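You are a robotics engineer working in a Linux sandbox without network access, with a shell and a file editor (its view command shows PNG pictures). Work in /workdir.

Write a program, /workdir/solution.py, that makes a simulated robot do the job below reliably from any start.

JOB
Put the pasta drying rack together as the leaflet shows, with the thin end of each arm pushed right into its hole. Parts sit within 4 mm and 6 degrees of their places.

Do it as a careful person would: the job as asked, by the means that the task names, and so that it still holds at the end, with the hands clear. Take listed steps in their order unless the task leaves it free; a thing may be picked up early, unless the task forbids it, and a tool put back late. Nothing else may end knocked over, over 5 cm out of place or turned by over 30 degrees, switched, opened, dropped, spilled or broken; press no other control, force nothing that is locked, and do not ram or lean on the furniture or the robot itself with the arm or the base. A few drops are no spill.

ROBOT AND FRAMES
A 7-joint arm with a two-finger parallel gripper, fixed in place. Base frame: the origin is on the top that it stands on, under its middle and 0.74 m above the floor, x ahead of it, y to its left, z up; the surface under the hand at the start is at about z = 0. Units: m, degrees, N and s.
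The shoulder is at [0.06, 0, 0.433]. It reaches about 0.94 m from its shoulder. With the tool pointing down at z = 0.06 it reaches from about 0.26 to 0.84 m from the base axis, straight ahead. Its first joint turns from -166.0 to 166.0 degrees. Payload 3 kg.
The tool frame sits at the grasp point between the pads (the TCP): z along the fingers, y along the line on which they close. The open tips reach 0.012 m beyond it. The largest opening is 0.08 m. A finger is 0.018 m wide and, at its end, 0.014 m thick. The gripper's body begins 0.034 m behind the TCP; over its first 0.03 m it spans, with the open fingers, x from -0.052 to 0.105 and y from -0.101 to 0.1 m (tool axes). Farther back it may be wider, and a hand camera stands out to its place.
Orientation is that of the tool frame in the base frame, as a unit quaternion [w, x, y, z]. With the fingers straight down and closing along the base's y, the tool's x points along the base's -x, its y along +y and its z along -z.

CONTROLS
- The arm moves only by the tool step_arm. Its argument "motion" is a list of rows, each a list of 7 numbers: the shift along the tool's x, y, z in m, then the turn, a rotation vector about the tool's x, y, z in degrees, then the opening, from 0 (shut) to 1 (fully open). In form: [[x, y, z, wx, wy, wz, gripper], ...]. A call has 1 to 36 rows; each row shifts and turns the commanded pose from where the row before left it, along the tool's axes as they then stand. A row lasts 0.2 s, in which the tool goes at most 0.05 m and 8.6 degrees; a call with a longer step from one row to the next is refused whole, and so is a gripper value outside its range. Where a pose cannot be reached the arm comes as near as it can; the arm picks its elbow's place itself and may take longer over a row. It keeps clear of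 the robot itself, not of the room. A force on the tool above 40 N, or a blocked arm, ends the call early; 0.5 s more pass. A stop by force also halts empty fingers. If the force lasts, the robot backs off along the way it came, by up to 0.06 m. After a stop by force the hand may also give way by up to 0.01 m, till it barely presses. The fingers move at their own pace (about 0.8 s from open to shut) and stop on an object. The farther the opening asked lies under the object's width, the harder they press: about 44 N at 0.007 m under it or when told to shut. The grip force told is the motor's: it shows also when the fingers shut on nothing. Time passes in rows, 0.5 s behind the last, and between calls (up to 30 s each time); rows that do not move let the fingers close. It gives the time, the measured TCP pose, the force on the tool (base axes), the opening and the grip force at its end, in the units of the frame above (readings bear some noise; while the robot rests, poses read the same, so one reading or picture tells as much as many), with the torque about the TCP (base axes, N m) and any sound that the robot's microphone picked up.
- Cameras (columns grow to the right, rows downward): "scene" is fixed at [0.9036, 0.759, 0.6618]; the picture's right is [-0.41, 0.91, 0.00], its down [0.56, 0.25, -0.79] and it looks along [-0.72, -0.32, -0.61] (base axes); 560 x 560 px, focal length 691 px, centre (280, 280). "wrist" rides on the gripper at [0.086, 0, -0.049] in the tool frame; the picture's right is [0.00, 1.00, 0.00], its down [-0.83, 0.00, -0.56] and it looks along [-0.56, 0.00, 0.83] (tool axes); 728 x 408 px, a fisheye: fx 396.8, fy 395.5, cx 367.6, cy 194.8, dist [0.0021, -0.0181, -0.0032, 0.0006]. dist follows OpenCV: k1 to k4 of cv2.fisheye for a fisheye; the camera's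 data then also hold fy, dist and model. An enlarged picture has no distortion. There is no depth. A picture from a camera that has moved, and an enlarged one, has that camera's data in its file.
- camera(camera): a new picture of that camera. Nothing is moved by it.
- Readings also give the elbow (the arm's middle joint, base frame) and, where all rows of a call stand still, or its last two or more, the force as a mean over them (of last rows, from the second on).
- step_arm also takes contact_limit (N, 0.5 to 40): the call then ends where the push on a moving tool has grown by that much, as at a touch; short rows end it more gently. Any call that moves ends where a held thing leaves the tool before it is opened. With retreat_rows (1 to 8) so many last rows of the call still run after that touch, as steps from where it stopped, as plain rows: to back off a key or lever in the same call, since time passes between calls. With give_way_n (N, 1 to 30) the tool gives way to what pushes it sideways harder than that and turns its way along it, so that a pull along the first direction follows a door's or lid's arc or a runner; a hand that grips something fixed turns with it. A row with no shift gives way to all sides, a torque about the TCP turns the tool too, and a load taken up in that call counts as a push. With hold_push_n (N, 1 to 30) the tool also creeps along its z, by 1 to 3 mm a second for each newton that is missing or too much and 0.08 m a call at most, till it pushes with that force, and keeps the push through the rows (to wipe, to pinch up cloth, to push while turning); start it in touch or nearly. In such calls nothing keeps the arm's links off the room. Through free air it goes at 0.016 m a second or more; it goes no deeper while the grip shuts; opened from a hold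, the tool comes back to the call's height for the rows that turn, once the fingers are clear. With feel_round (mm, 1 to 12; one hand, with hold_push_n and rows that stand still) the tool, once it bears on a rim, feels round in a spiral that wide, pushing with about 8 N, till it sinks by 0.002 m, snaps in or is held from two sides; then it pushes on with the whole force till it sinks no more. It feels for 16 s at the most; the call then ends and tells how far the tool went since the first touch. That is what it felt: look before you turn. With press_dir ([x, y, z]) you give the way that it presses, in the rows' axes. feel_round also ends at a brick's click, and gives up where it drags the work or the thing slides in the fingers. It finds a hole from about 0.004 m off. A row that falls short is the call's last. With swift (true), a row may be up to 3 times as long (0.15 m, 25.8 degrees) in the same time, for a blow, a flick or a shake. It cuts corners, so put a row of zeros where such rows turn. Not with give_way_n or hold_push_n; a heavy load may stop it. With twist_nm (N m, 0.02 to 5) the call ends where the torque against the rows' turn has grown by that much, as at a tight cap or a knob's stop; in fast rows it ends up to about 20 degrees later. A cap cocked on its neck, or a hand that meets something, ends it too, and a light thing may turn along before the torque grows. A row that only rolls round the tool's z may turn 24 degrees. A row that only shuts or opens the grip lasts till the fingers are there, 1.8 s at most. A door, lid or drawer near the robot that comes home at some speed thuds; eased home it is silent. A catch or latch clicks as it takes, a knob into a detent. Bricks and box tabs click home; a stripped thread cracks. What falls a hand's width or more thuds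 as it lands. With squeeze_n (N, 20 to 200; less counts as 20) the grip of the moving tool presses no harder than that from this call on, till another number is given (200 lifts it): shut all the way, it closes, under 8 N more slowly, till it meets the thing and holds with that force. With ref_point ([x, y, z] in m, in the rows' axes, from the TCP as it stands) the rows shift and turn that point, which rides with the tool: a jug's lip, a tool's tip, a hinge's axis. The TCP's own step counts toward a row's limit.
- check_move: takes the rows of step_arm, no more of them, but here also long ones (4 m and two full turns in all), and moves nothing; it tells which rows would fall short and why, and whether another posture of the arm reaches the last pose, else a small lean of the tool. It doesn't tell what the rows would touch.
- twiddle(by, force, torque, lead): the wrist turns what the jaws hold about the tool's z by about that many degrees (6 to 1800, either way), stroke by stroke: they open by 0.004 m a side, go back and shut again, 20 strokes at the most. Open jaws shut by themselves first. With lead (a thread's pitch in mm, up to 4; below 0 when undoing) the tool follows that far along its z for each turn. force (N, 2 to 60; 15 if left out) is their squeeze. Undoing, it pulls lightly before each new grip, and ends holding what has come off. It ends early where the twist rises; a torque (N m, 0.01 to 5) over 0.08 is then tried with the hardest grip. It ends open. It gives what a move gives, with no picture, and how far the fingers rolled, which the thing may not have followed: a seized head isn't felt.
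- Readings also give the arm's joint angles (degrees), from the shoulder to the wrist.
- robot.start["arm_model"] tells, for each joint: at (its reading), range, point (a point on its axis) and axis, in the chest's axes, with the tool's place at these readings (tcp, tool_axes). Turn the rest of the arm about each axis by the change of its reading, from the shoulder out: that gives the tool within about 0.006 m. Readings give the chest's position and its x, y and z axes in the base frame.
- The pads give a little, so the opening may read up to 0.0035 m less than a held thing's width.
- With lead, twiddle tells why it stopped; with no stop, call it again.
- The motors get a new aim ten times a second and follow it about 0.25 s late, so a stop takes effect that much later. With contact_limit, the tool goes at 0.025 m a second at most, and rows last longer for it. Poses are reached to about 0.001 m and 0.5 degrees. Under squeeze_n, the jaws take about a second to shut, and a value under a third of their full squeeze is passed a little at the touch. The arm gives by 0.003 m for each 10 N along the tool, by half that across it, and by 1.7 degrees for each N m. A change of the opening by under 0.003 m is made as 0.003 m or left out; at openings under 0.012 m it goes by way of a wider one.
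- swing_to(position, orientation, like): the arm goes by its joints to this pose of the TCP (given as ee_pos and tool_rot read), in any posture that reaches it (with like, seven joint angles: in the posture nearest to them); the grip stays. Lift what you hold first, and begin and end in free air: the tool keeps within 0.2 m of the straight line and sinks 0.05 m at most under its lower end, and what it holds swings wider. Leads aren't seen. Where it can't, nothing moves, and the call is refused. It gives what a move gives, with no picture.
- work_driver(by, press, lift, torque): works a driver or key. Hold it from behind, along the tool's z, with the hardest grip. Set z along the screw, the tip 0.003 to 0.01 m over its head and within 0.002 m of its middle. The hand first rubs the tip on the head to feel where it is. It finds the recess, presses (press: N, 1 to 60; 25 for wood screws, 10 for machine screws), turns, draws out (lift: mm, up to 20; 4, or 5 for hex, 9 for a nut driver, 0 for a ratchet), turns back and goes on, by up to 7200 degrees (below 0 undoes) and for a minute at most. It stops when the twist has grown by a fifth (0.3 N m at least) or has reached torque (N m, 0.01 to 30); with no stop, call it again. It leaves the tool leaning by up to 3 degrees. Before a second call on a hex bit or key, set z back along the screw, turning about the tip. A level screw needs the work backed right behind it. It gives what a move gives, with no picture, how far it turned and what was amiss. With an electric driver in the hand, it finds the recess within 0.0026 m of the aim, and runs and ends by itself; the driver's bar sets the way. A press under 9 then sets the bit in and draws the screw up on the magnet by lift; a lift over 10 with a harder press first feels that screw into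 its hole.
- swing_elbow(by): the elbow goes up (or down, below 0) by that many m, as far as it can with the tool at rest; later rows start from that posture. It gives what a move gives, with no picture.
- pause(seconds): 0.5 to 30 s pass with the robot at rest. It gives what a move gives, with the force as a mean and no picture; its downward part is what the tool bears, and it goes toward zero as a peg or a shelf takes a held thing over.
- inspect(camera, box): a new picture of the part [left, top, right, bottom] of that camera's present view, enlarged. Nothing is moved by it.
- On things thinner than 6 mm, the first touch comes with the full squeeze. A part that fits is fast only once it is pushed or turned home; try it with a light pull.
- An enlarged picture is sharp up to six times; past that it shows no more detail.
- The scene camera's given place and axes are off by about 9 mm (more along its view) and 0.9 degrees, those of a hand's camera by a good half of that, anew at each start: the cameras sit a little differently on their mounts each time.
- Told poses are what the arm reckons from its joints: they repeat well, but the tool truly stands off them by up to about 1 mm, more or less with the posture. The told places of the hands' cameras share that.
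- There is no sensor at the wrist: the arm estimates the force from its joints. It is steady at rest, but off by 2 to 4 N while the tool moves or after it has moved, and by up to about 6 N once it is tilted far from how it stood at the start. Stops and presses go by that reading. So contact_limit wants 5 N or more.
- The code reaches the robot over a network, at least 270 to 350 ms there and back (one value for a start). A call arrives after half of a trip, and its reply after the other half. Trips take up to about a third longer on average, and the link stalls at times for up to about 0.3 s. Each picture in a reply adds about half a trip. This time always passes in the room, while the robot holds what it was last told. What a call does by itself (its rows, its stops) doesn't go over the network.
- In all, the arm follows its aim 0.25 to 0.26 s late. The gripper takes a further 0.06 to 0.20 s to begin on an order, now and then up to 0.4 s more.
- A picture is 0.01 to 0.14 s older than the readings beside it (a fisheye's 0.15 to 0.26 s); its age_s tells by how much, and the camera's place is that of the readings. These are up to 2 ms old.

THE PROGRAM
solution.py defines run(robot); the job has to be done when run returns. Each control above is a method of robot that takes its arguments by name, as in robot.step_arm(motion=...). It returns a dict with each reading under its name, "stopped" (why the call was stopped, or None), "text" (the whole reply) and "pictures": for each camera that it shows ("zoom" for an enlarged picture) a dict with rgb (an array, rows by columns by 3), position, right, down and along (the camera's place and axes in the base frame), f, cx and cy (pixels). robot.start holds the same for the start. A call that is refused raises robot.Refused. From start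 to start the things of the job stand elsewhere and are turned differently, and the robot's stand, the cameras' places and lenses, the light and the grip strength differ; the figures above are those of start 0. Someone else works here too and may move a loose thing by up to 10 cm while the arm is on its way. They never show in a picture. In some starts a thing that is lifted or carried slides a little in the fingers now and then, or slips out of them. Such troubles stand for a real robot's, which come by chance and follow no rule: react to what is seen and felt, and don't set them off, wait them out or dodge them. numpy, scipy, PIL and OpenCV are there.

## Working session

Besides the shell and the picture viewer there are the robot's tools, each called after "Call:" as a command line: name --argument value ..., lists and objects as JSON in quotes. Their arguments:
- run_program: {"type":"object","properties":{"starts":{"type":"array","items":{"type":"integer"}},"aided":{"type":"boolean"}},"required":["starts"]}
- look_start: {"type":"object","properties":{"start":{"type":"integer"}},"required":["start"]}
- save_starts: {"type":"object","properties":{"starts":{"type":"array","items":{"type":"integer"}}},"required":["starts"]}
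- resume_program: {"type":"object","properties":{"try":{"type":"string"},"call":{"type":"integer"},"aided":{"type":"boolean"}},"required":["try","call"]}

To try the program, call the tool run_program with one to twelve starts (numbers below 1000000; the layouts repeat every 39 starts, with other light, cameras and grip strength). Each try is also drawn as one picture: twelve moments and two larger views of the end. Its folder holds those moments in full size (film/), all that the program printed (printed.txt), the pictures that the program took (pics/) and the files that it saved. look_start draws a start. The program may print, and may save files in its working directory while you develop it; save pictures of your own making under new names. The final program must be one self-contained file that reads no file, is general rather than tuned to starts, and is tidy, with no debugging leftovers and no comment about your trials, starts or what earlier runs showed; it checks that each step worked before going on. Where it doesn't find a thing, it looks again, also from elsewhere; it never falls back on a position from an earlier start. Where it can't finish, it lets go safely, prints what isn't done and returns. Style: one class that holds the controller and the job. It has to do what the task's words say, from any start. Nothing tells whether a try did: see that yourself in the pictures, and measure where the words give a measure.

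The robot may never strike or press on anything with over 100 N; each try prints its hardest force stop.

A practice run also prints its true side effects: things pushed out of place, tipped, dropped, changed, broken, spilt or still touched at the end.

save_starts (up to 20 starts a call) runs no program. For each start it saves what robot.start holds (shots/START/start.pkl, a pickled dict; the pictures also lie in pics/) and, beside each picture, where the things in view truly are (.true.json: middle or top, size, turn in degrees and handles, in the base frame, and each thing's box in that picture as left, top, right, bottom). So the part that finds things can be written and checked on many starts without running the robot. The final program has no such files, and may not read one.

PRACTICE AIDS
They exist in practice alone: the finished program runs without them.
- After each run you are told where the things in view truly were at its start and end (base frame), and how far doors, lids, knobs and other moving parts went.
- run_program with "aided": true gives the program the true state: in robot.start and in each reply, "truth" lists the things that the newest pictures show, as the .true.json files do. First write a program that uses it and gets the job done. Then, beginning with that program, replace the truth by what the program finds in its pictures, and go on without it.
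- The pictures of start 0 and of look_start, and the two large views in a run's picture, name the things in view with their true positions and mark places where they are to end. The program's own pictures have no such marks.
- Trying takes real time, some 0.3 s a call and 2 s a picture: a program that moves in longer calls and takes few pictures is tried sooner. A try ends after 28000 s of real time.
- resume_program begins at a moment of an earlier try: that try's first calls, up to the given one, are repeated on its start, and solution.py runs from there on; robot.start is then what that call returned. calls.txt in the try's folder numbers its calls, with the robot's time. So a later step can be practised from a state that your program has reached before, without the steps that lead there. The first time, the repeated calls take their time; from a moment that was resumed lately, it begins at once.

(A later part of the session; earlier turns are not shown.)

View /workdir/out/scenes0.png

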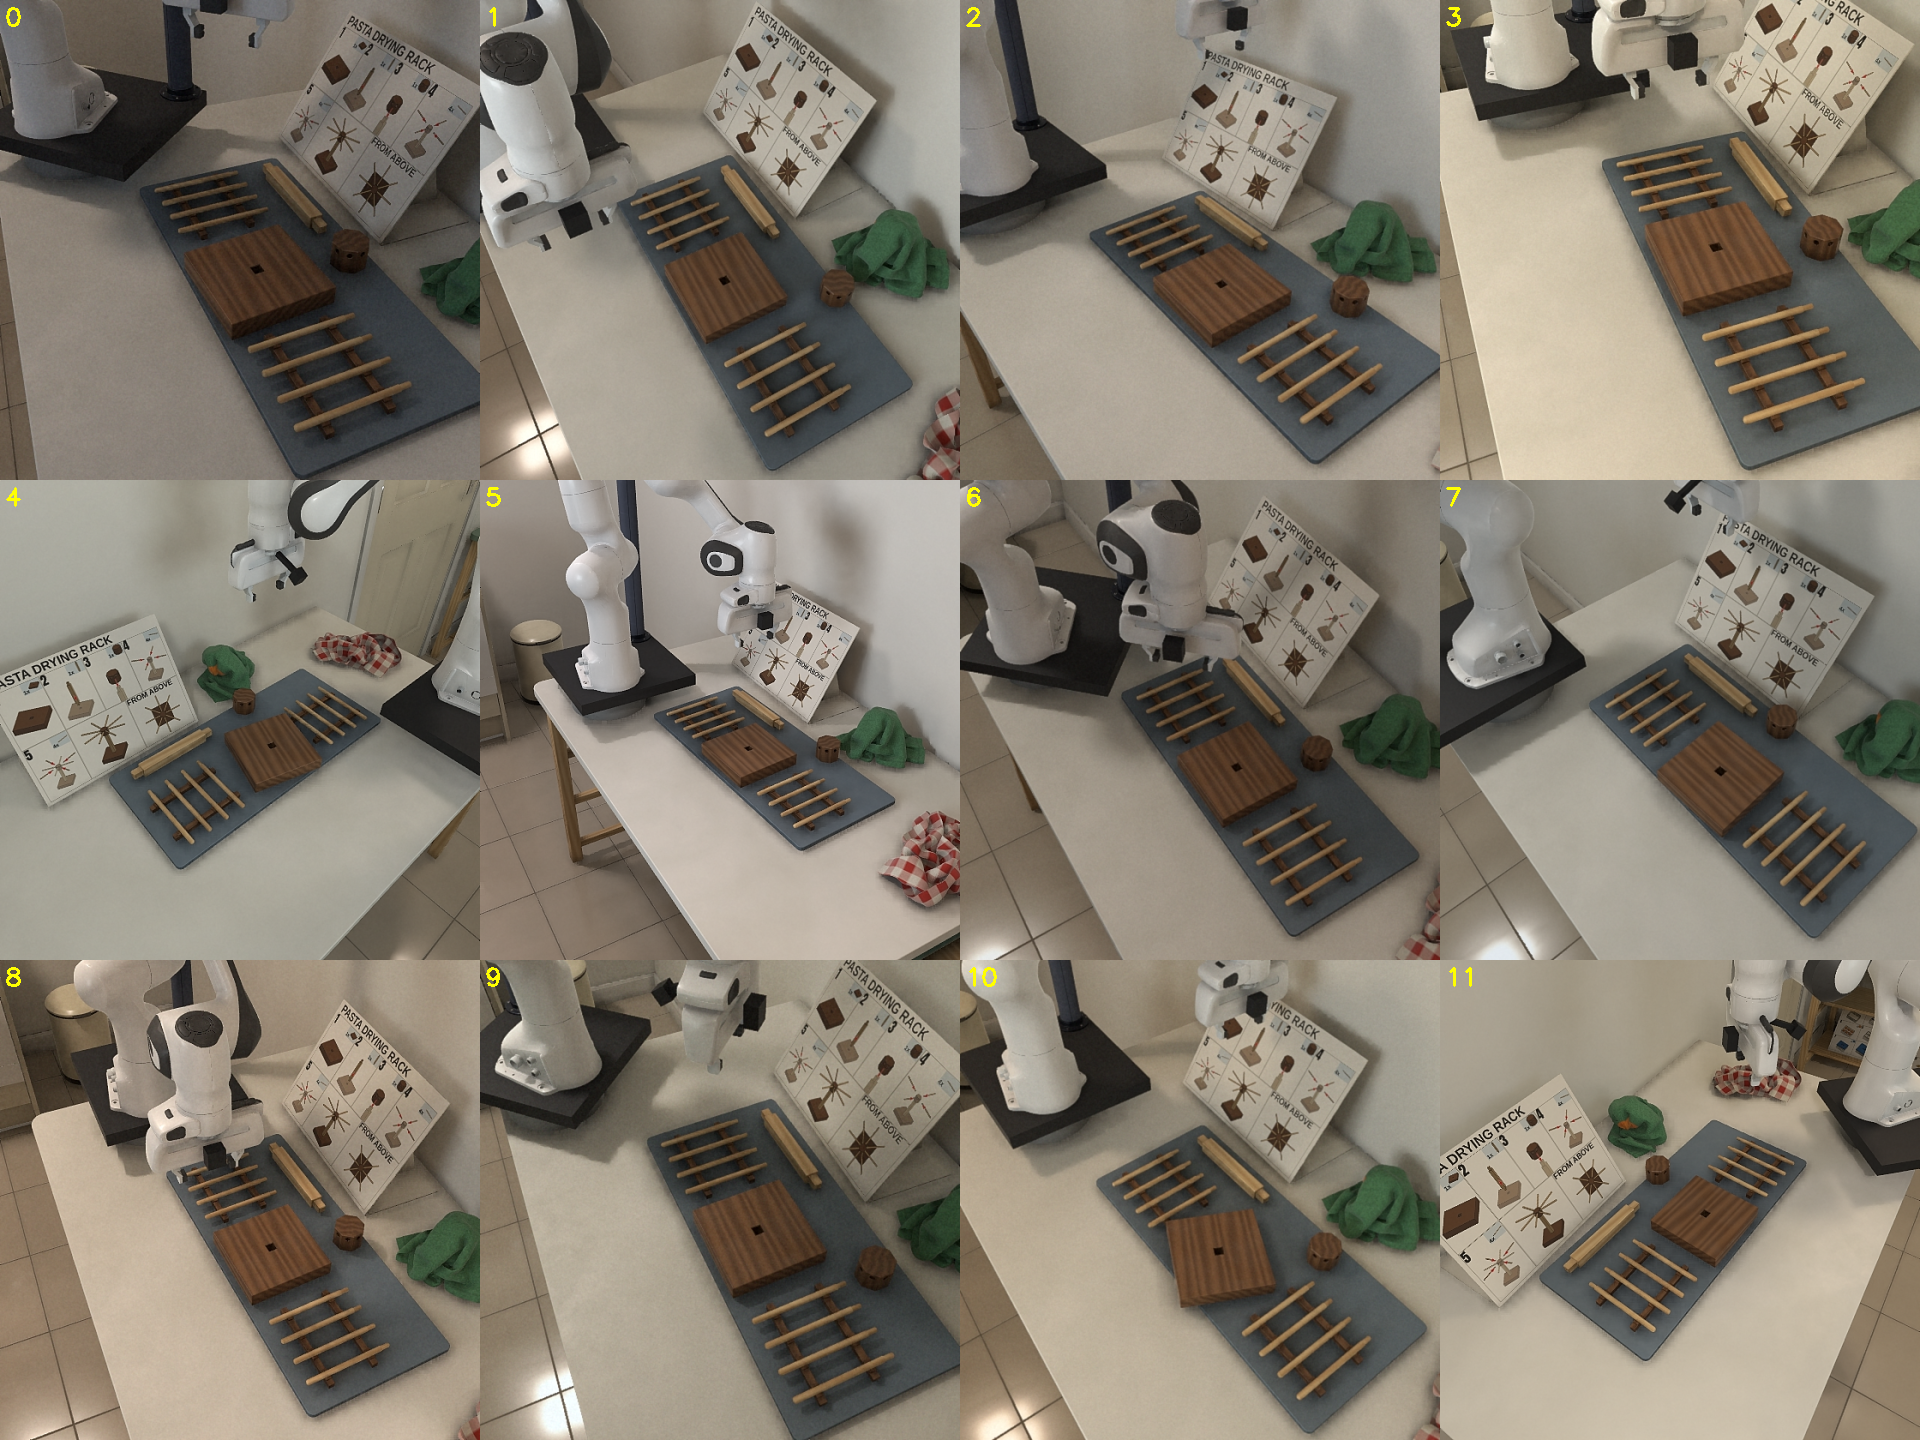

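Call:
look_start --start 9

```text
time: 0.0
ee_pos: [0.4701, -0.1199, 0.3398]
tool_rot: [0.0, 0.0, 1.0, 0.0]
ft_force: [0.0, 0.0, 0.0]
torque: [0.0, 0.0, 0.0]
grip_width: 0.0801
gripper_force: 0.1
joint angles: [8.4, -14.3, -25.0, 147.8, -8.4, 45.6, -10.0]
elbow: [0.059, -0.0351, 0.7581]
chest position: [-0.0001, -0.0, 0.4329]
chest axes: [[1.0, 0.0, 0.0], [0.0, 1.0, 0.0], [0.0, 0.0, 1.0]]
pictures: runs/003_start9/pics/000_scene.png, runs/003_start9/pics/000_wrist.png
```

```bash
cd /workdir; cat > solution.py <<'E'
import numpy as np, cv2
def run(robot):
    def z(name, box):
        r=robot.inspect(camera='scene', box=box)
        p=r['pictures']['zoom']
        print(name, p['rgb'].shape, {k:v for k,v in p.items() if k!='rgb'}, r['text'])
    z('leaf',[330,0,560,290])
    z('leaf',[370,30,490,150])
    z('leaf',[440,60,560,180])
    z('leaf',[330,90,450,210])
    z('leaf',[400,150,520,270])
    z('head',[400,310,500,410])
    z('post',[290,160,410,300])
    z('foot',[220,250,400,430])
    z('arms',[290,360,470,540])
E
```

```text
(no output)
```

Call:
run_program --starts '[9]'

```text
start 9: the program ran to its end; ended at 5 s after 9 calls; force stops 0; side effects: none; picture: runs/004_start9/film.png
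truly, at the start (base frame, m): rack foot middle [0.561, -0.217, 0.029], turned -45.0 degrees; rack post middle [0.55, 0.013, 0.025], turned 44.0 degrees; rack head middle [0.767, -0.214, 0.036], turned -48.0 degrees; rack arm middle [0.462, -0.112, 0.029], turned -135.0 degrees; rack arm middle [0.43, -0.08, 0.029], turned -135.0 degrees; rack arm middle [0.398, -0.048, 0.029], turned -135.0 degrees; rack arm middle [0.366, -0.017, 0.029], turned -135.0 degrees; rack arm middle [0.668, -0.316, 0.029], turned -135.0 degrees; rack arm middle [0.7, -0.348, 0.029], turned -135.0 degrees; rack arm middle [0.732, -0.379, 0.029], turned -135.0 degrees; rack arm middle [0.764, -0.411, 0.029], turned -135.0 degrees; drying rack board middle [0.597, -0.181, 0.014], turned -45.0 degrees; drying rack leaflet middle [0.65, 0.162, 0.133], turned -47.0 degrees
truly, at the end (base frame, m): rack foot middle [0.561, -0.217, 0.029], turned -45.0 degrees; rack post middle [0.55, 0.013, 0.025], turned 44.0 degrees; rack head middle [0.767, -0.214, 0.036], turned -48.0 degrees; rack arm middle [0.462, -0.112, 0.029], turned -135.0 degrees; rack arm middle [0.43, -0.08, 0.029], turned -135.0 degrees; rack arm middle [0.398, -0.048, 0.029], turned -135.0 degrees; rack arm middle [0.366, -0.017, 0.029], turned -135.0 degrees; rack arm middle [0.668, -0.316, 0.029], turned -135.0 degrees; rack arm middle [0.7, -0.348, 0.029], turned -135.0 degrees; rack arm middle [0.732, -0.379, 0.029], turned -135.0 degrees; rack arm middle [0.764, -0.411, 0.029], turned -135.0 degrees; drying rack board middle [0.597, -0.181, 0.014], turned -45.0 degrees; drying rack leaflet middle [0.65, 0.162, 0.133], turned -47.0 degrees
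1230.0, 'cx': 19.3, 'cy': 540.7, 'age_s': 0.034} 1.93 times; it has an f, cx and cy of its own
leaf (560, 560, 3) {'position': array([ 0.726 , -0.7564,  0.8424]), 'right': array([0.9304, 0.3664, 0.    ]), 'down': array([ 0.2875, -0.73  , -0.62  ]), 'along': array([-0.2272,  0.5769, -0.7846]), 'f': 2972.6, 'cx': -420.0, 'cy': 1166.7, 'age_s': 0.022} 4.67 times; it has an f, cx and cy of its own
leaf (560, 560, 3) {'position': array([ 0.726 , -0.7564,  0.8424]), 'right': array([0.9304, 0.3664, 0.    ]), 'down': array([ 0.2875, -0.73  , -0.62  ]), 'along': array([-0.2272,  0.5769, -0.7846]), 'f': 2972.6, 'cx': -746.7, 'cy': 1026.7, 'age_s': 0.02} 4.67 times; it has an f, cx and cy of its own
leaf (560, 560, 3) {'position': array([ 0.726 , -0.7564,  0.8424]), 'right': array([0.9304, 0.3664, 0.    ]), 'down': array([ 0.2875, -0.73  , -0.62  ]), 'along': array([-0.2272,  0.5769, -0.7846]), 'f': 2972.6, 'cx': -233.3, 'cy': 886.7, 'age_s': 0.028} 4.67 times; it has an f, cx and cy of its own
leaf (560, 560, 3) {'position': array([ 0.726 , -0.7564,  0.8424]), 'right': array([0.9304, 0.3664, 0.    ]), 'down': array([ 0.2875, -0.73  , -0.62  ]), 'along': array([-0.2272,  0.5769, -0.7846]), 'f': 2972.6, 'cx': -560.0, 'cy': 606.7, 'age_s': 0.015} 4.67 times; it has an f, cx and cy of its own
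head (560, 560, 3) {'position': array([ 0.726 , -0.7564,  0.8424]), 'right': array([0.9304, 0.3664, 0.    ]), 'down': array([ 0.2875, -0.73  , -0.62  ]), 'along': array([-0.2272,  0.5769, -0.7846]), 'f': 3567.1, 'cx': -672.0, 'cy': -168.0, 'age_s': 0.023} 5.60 times; it has an f, cx and cy of its own
post (560, 560, 3) {'position': array([ 0.726 , -0.7564,  0.8424]), 'right': array([0.9304, 0.3664, 0.    ]), 'down': array([ 0.2875, -0.73  , -0.62  ]), 'along': array([-0.2272,  0.5769, -0.7846]), 'f': 2547.9, 'cx': 0.0, 'cy': 480.0, 'age_s': 0.021} 4.00 times; it has an f, cx and cy of its own
foot (560, 560, 3) {'position': array([ 0.726 , -0.7564,  0.8424]), 'right': array([0.9304, 0.3664, 0.    ]), 'down': array([ 0.2875, -0.73  , -0.62  ]), 'along': array([-0.2272,  0.5769, -0.7846]), 'f': 1981.7, 'cx': 186.7, 'cy': 93.3, 'age_s': 0.019} 3.11 times; it has an f, cx and cy of its own
arms (560, 560, 3) {'position': array([ 0.726 , -0.7564,  0.8424]), 'right': array([0.9304, 0.3664, 0.    ]), 'down': array([ 0.2875, -0.73  , -0.62  ]), 'along': array([-0.2272,  0.5769, -0.7846]), 'f': 1981.7, 'cx': -31.1, 'cy': -248.9, 'age_s': 0.026} 3.11 times; it has an f, cx and cy of its own
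```

```bash
cd /workdir; ls runs/004_start9 runs/004_start9/pics; cat runs/004_start9/calls.txt; cat > tools/m.py <<'E'
import sys, cv2, numpy as np
# usage: m.py out cols scale files...
out,cols,sc=sys.argv[1],int(sys.argv[2]),float(sys.argv[3])
ims=[cv2.imread(f) for f in sys.argv[4:]]
ims=[cv2.resize(i,None,fx=sc,fy=sc,interpolation=cv2.INTER_AREA if sc<1 else cv2.INTER_CUBIC) for i in ims]
h=max(i.shape[0] for i in ims); w=max(i.shape[1] for i in ims)
rows=(len(ims)+cols-1)//cols
M=np.zeros((rows*h,cols*w,3),np.uint8)
for k,i in enumerate(ims):
    cv2.putText(i,sys.argv[4+k].split('/')[-1][:-4],(4,14),0,0.45,(0,255,255),1)
    M[(k//cols)*h:(k//cols)*h+i.shape[0],(k%cols)*w:(k%cols)*w+i.shape[1]]=i
cv2.imwrite(out,M)
E
python3 tools/m.py out/a.png 3 1 runs/004_start9/pics/*zoom*.png
```

```text
runs/004_start9:
calls.txt
film
film.png
pics
printed.txt
solution.py

runs/004_start9/pics:
000_scene.json
000_scene.png
000_wrist.json
000_wrist.png
001_zoom.json
001_zoom.png
002_zoom.json
002_zoom.png
003_zoom.json
003_zoom.png
004_zoom.json
004_zoom.png
005_zoom.json
005_zoom.png
006_zoom.json
006_zoom.png
007_zoom.json
007_zoom.png
008_zoom.json
008_zoom.png
009_zoom.json
009_zoom.png
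1 0.2 s inspect
2 0.7 s inspect
3 1.3 s inspect
4 1.8 s inspect
5 2.3 s inspect
6 2.9 s inspect
7 3.4 s inspect
8 3.9 s inspect
9 4.5 s inspect
```

View /workdir/out/a.png

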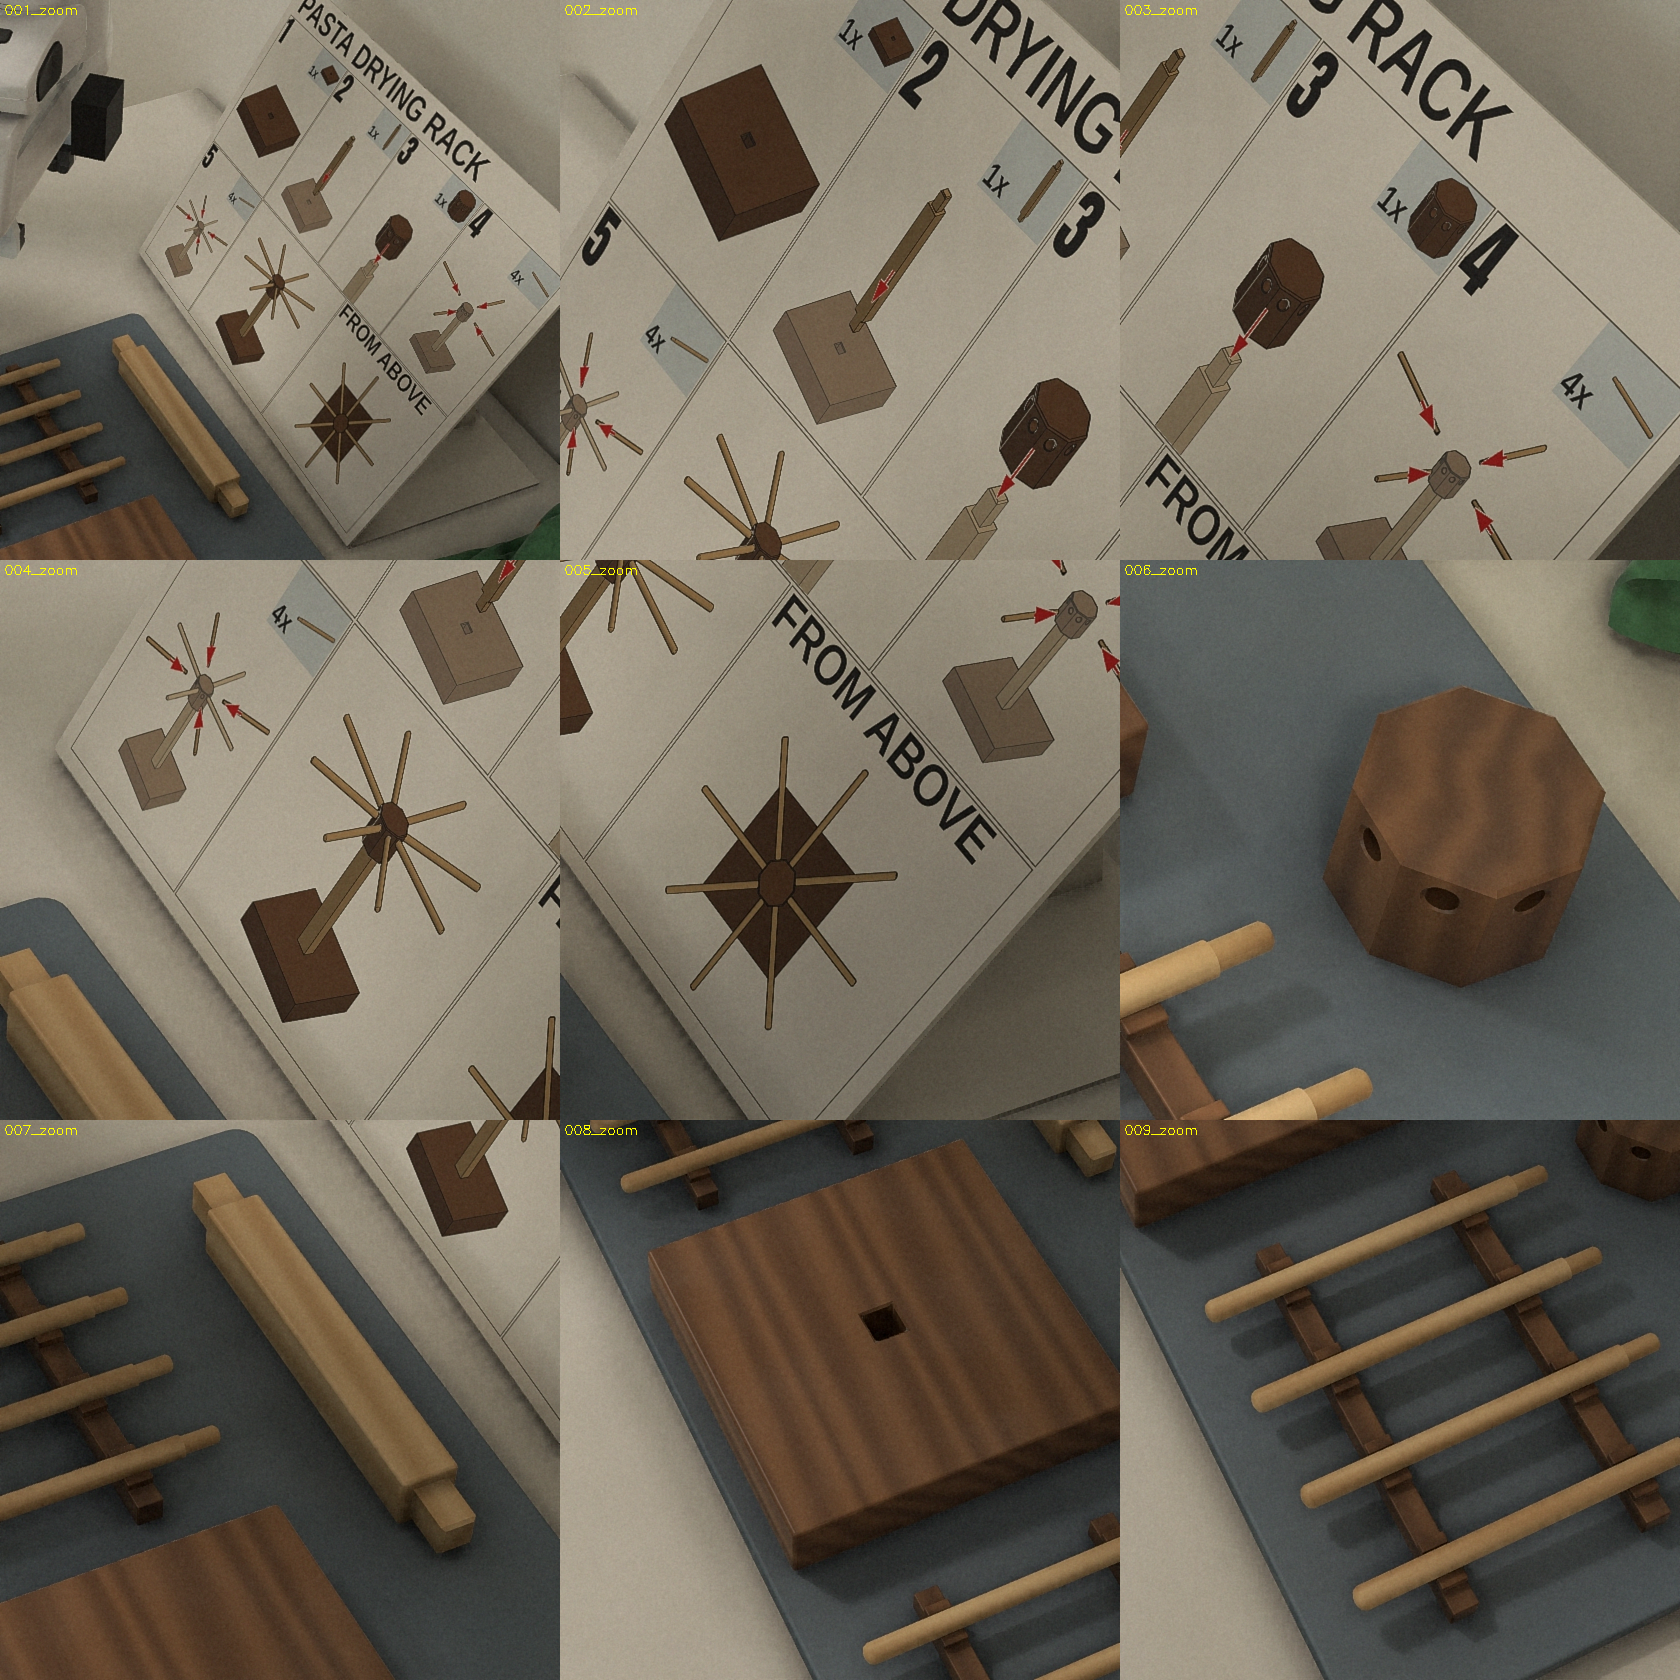

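```bash
cd /workdir; cat > tools/leaf.py <<'E'
import cv2, json, numpy as np, glob
d='runs/004_start9/pics/'
c=np.array([0.65,0.162]); y=np.radians(-47)
ex=np.array([np.cos(y),np.sin(y),0]); ey=np.array([-np.sin(y),np.cos(y),0])
o=np.array([c[0],c[1],0])-ey*0.0965
up=(ey*0.15+np.array([0,0,0.265])); up/=np.linalg.norm(up)
W,H=1600,1200
u,v=np.meshgrid(np.linspace(-0.23,0.23,W),np.linspace(0.33,-0.015,H))
P=o+u[...,None]*ex+v[...,None]*up
out=np.zeros((H,W,3),np.uint8)
for k in [1,2,4,5,3]:
    im=cv2.imread(d+'%03d_zoom.png'%k); j=json.load(open(d+'%03d_zoom.json'%k))
    Q=P-np.array(j['position']); z=Q@np.array(j['along'])
    x=(Q@np.array(j['right'])/z*j['f']+j['cx']).astype(np.float32); yy=(Q@np.array(j['down'])/z*j['f']+j['cy']).astype(np.float32)
    m=(x>0)&(x<559)&(yy>0)&(yy<559)
    out[m]=cv2.remap(im,x,yy,cv2.INTER_CUBIC)[m]
cv2.imwrite('out/a.png',np.clip(out*1.5,0,255).astype(np.uint8))
E
python3 tools/leaf.py
```

```text
(no output)
```

View /workdir/out/a.png

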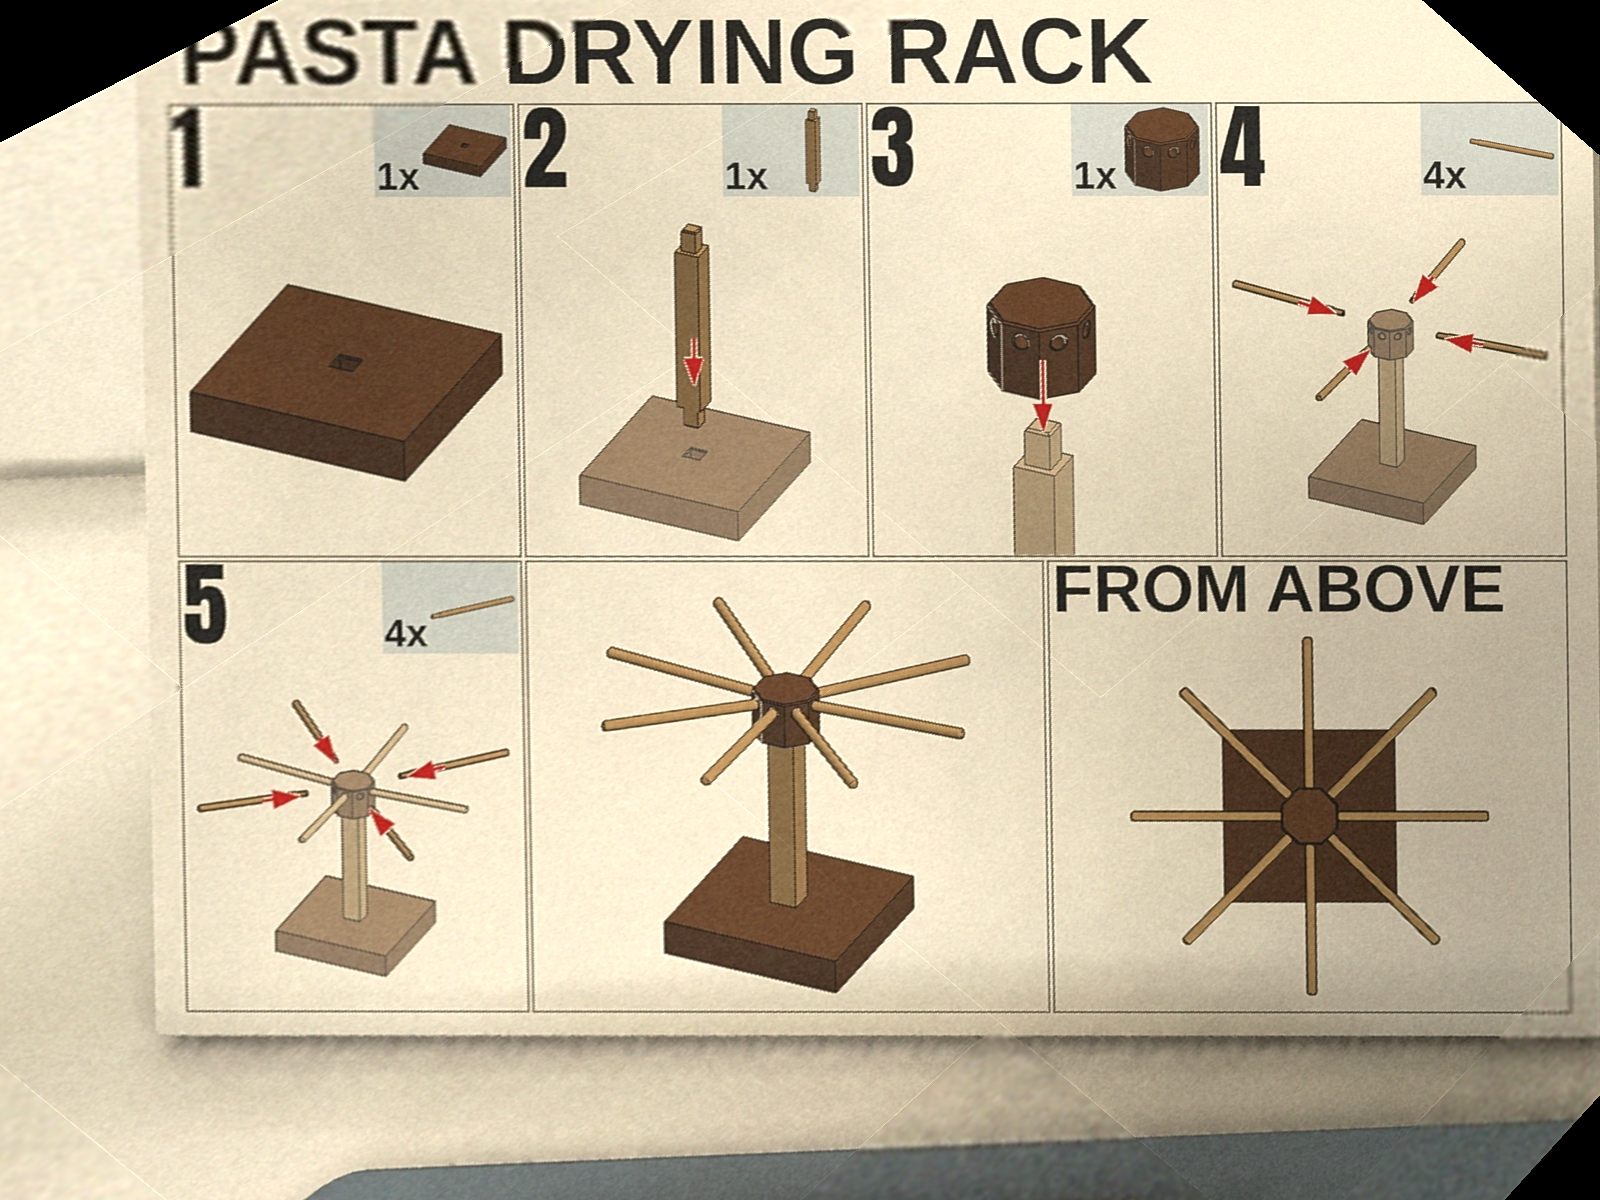

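View /workdir/out/scenes24.png

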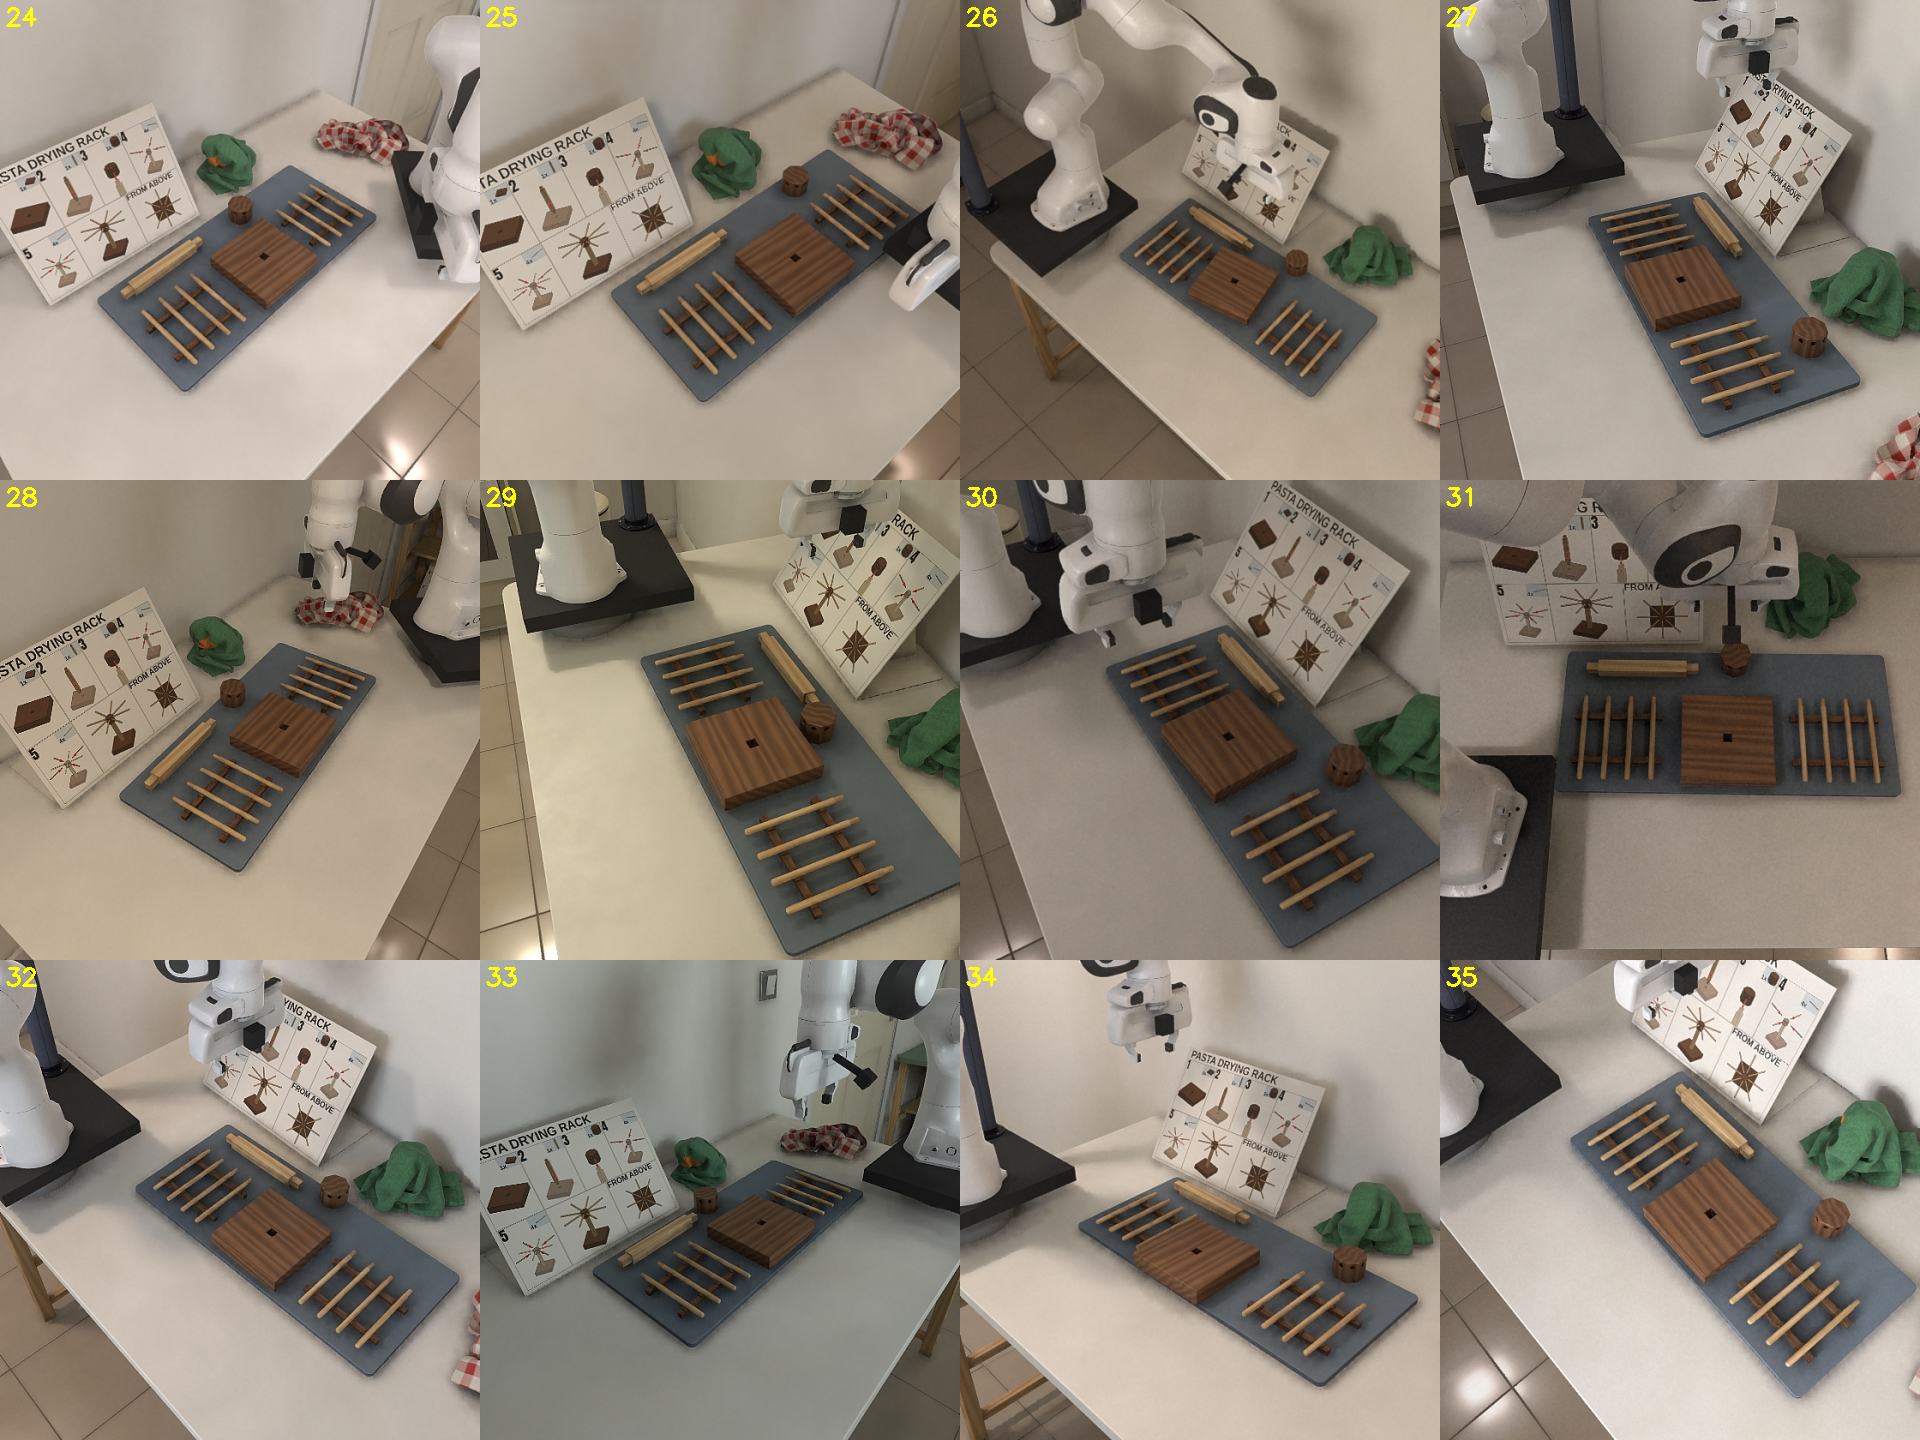

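```bash
cd /workdir; python3 - <<'E'
import cv2
a=cv2.imread('shots/34/pics/000_scene.png'); b=cv2.imread('shots/34/pics/000_wrist.png')
a=cv2.resize(a[240:450,140:400],None,fx=3,fy=3,interpolation=cv2.INTER_CUBIC)
cv2.imwrite('out/t1.png',a)
E
python3 tools/m.py out/a.png 2 1 out/t1.png shots/34/pics/000_wrist.png; cat shots/34/pics/000_scene.true.json | head -c 600
```

```text
{"time_s": 0.0, "things": [{"name": "rack foot", "centre": [0.517, 0.236, 0.029], "size": [0.176, 0.176, 0.034], "yaw": 91.0, "tilt": 0, "foot_top_z": [0.012, 0.046], "box": [202, 300, 350, 403]}, {"name": "rack post", "centre": [0.38, 0.41, 0.025], "size": [0.026, 0.026, 0.228], "yaw": 82.0, "tilt": 90, "foot_top_z": [0.012, 0.038], "box": [250, 257, 338, 309]}, {"name": "rack head", "centre": [0.746, 0.419, 0.036], "size": [0.058, 0.058, 0.047], "yaw": -45.0, "tilt": 0, "foot_top_z": [0.012, 0.059], "box": [434, 333, 475, 377]}, {"name": "rack arm", "centre": [0.406, 0.26, 0.029], "size": [0
```

View /workdir/out/a.png

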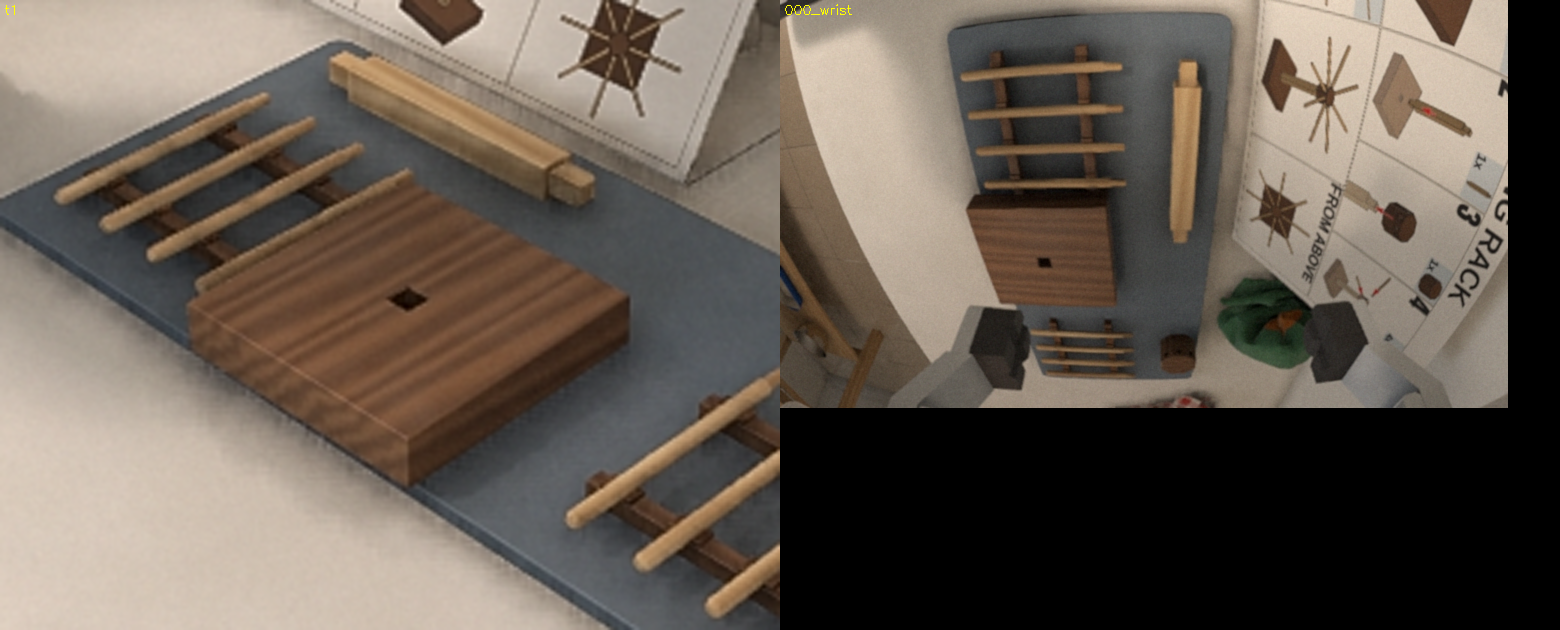

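```bash
cd /workdir; mkdir -p dev; cat > dev/base.py <<'E'
import numpy as np, cv2, pickle, time
from scipy.spatial.transform import Rotation as Rot
UP=np.array([0,0,1.])
def unit(v): v=np.asarray(v,float); return v/np.linalg.norm(v)
def rv(v): return Rot.from_rotvec(v).as_matrix()
def rot(axis,deg): return rv(unit(axis)*np.radians(deg))
def qm(q): return Rot.from_quat([q[1],q[2],q[3],q[0]]).as_matrix()
def mq(R): q=Rot.from_matrix(R).as_quat(); return [q[3],q[0],q[1],q[2]]
def hd(deg): return np.array([np.cos(np.radians(deg)),np.sin(np.radians(deg)),0])
def down(xdeg,tilt=0):
    x=hd(xdeg); z=-UP; R=np.column_stack([x,np.cross(z,x),z]); return R@rot([0,1,0],tilt)
CAM=np.array([0.086,0,-0.049]); LOOK=np.array([-0.5623,0,0.827])
class B:
    def __init__(s,robot):
        s.robot=robot; s.log=[]; s.take(robot.start); s.grip=min(1,s.last['grip_width']/0.08)
        s.cp,s.cR=s.p.copy(),s.R.copy(); s.n=0
    def take(s,r):
        if 'ee_pos' in r:
            s.last=r; s.p=np.array(r['ee_pos']); s.R=qm(r['tool_rot']); s.q=np.array(r['joint angles'])
        return r
    def rows(s,p,R,grip,step=0.04,turn=8,p0=None,R0=None):
        p0=s.p if p0 is None else p0; R0=s.R if R0 is None else R0
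        w=Rot.from_matrix(R0.T@R).as_rotvec()
        n=int(max(1,np.ceil(np.linalg.norm(p-p0)/step),np.ceil(np.degrees(np.linalg.norm(w))/turn)))
        out=[]
        for i in range(n):
            Ri=R0@rv(w*i/n); out.append([*(Ri.T@(p-p0)/n),*np.degrees(w/n),grip])
        return [[float(x) for x in r] for r in out]
    def move(s,p,R=None,grip=None,step=0.04,turn=8,hold=0,say=True,**kw):
        R=s.R if R is None else R; p=np.array(p,float)
        if grip is not None: s.grip=grip
        rows=s.rows(p,R,s.grip,step,turn)+[[0,0,0,0,0,0,s.grip]]*hold
        for i in range(0,len(rows),36):
            t=time.time(); r=s.take(s.robot.step_arm(motion=rows[i:i+36],**kw))
            if r['stopped']: break
        if say: print('move err mm',np.round((s.p-p)*1e3,2),'deg',np.round(np.degrees(Rot.from_matrix(s.R@R.T).as_rotvec()),2),'F',r['ft_force'],'T',r['torque'],'w',r['grip_width'],r['gripper_force'],'q',s.q,r['stopped'],list(r.get('pictures',{})),'t %.1f real %.1f'%(r['time'],time.time()-t))
        return r
    def shot(s,cam='wrist',box=None,tag=''):
        r=s.robot.camera(camera=cam) if box is None else s.robot.inspect(camera=cam,box=[float(b) for b in box])
        pic=dict(list(r['pictures'].values())[0]); pic.update(tp=s.p.copy(),tR=s.R.copy(),cam=cam,tag=tag,q=s.q.copy(),box=box,truth=r.get('truth'))
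        s.log.append(pic); return pic
    def save(s): pickle.dump(s.log,open('log.pkl','wb'))
    def aim(s,target,dist,xdeg,tilt):
        R=down(xdeg,tilt); return np.array(target)-R@(CAM+LOOK*dist),R
    def px(s,P):
        w=s.robot.start['pictures']['wrist']
        v=s.R.T@(np.array(P)-s.p)-CAM; x,y,z=v[1],v@[-0.827,0,-0.5623],v@LOOK
        r=np.hypot(x,y); th=np.arctan2(r,z); return np.array([w['cx']+w['f']*th*x/r,w['cy']+w['f']*th*y/r])
    def zoom(s,P,h,tag=''):
        u,v=s.px(P); w=h*728/408
        u=np.clip(u,w,728-w); v=np.clip(v,h,408-h)
        return s.shot('wrist',[u-w,v-h,u+w,v+h],tag)
    def things(s,name,r=None):
        t=(r or s.last).get('truth'); t=t['things'] if isinstance(t,dict) else t
        return [x for x in t if x['name']==name]
E
cat > dev/e1.py <<'E'
def run(robot):
    b=B(robot)
    print(type(robot.start['truth']), str(robot.start['truth'])[:300])
    foot=np.array([0.561,-0.217,0.046]); head=np.array([0.767,-0.214,0.04]); post=np.array([0.55,0.013,0.025])
    r=b.move(b.p+[0,0,0.01]); print(r['text']); print(r.keys())
    for i in range(3): b.move(b.p+[0.0003,0,0],say=True)
    for xd,tl,d in [(180,34,0.35),(120,20,0.3),(240,20,0.3),(180,0,0.25)]:
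        p,R=b.aim(foot,d,xd,tl); b.move(p,R); b.move(p,R)
        t=time.time(); b.shot(tag='foot'); t1=time.time(); z=b.zoom(foot,36,'hole'); print(t1-t,time.time()-t1,z['rgb'].shape,{k:v for k,v in z.items() if k not in('rgb','truth')})
    b.save()
E
cat > dev/mk.sh <<'E'
cd /workdir; cat dev/base.py dev/$1.py > solution.py
E
sh dev/mk.sh e1
```

```text
(no output)
```

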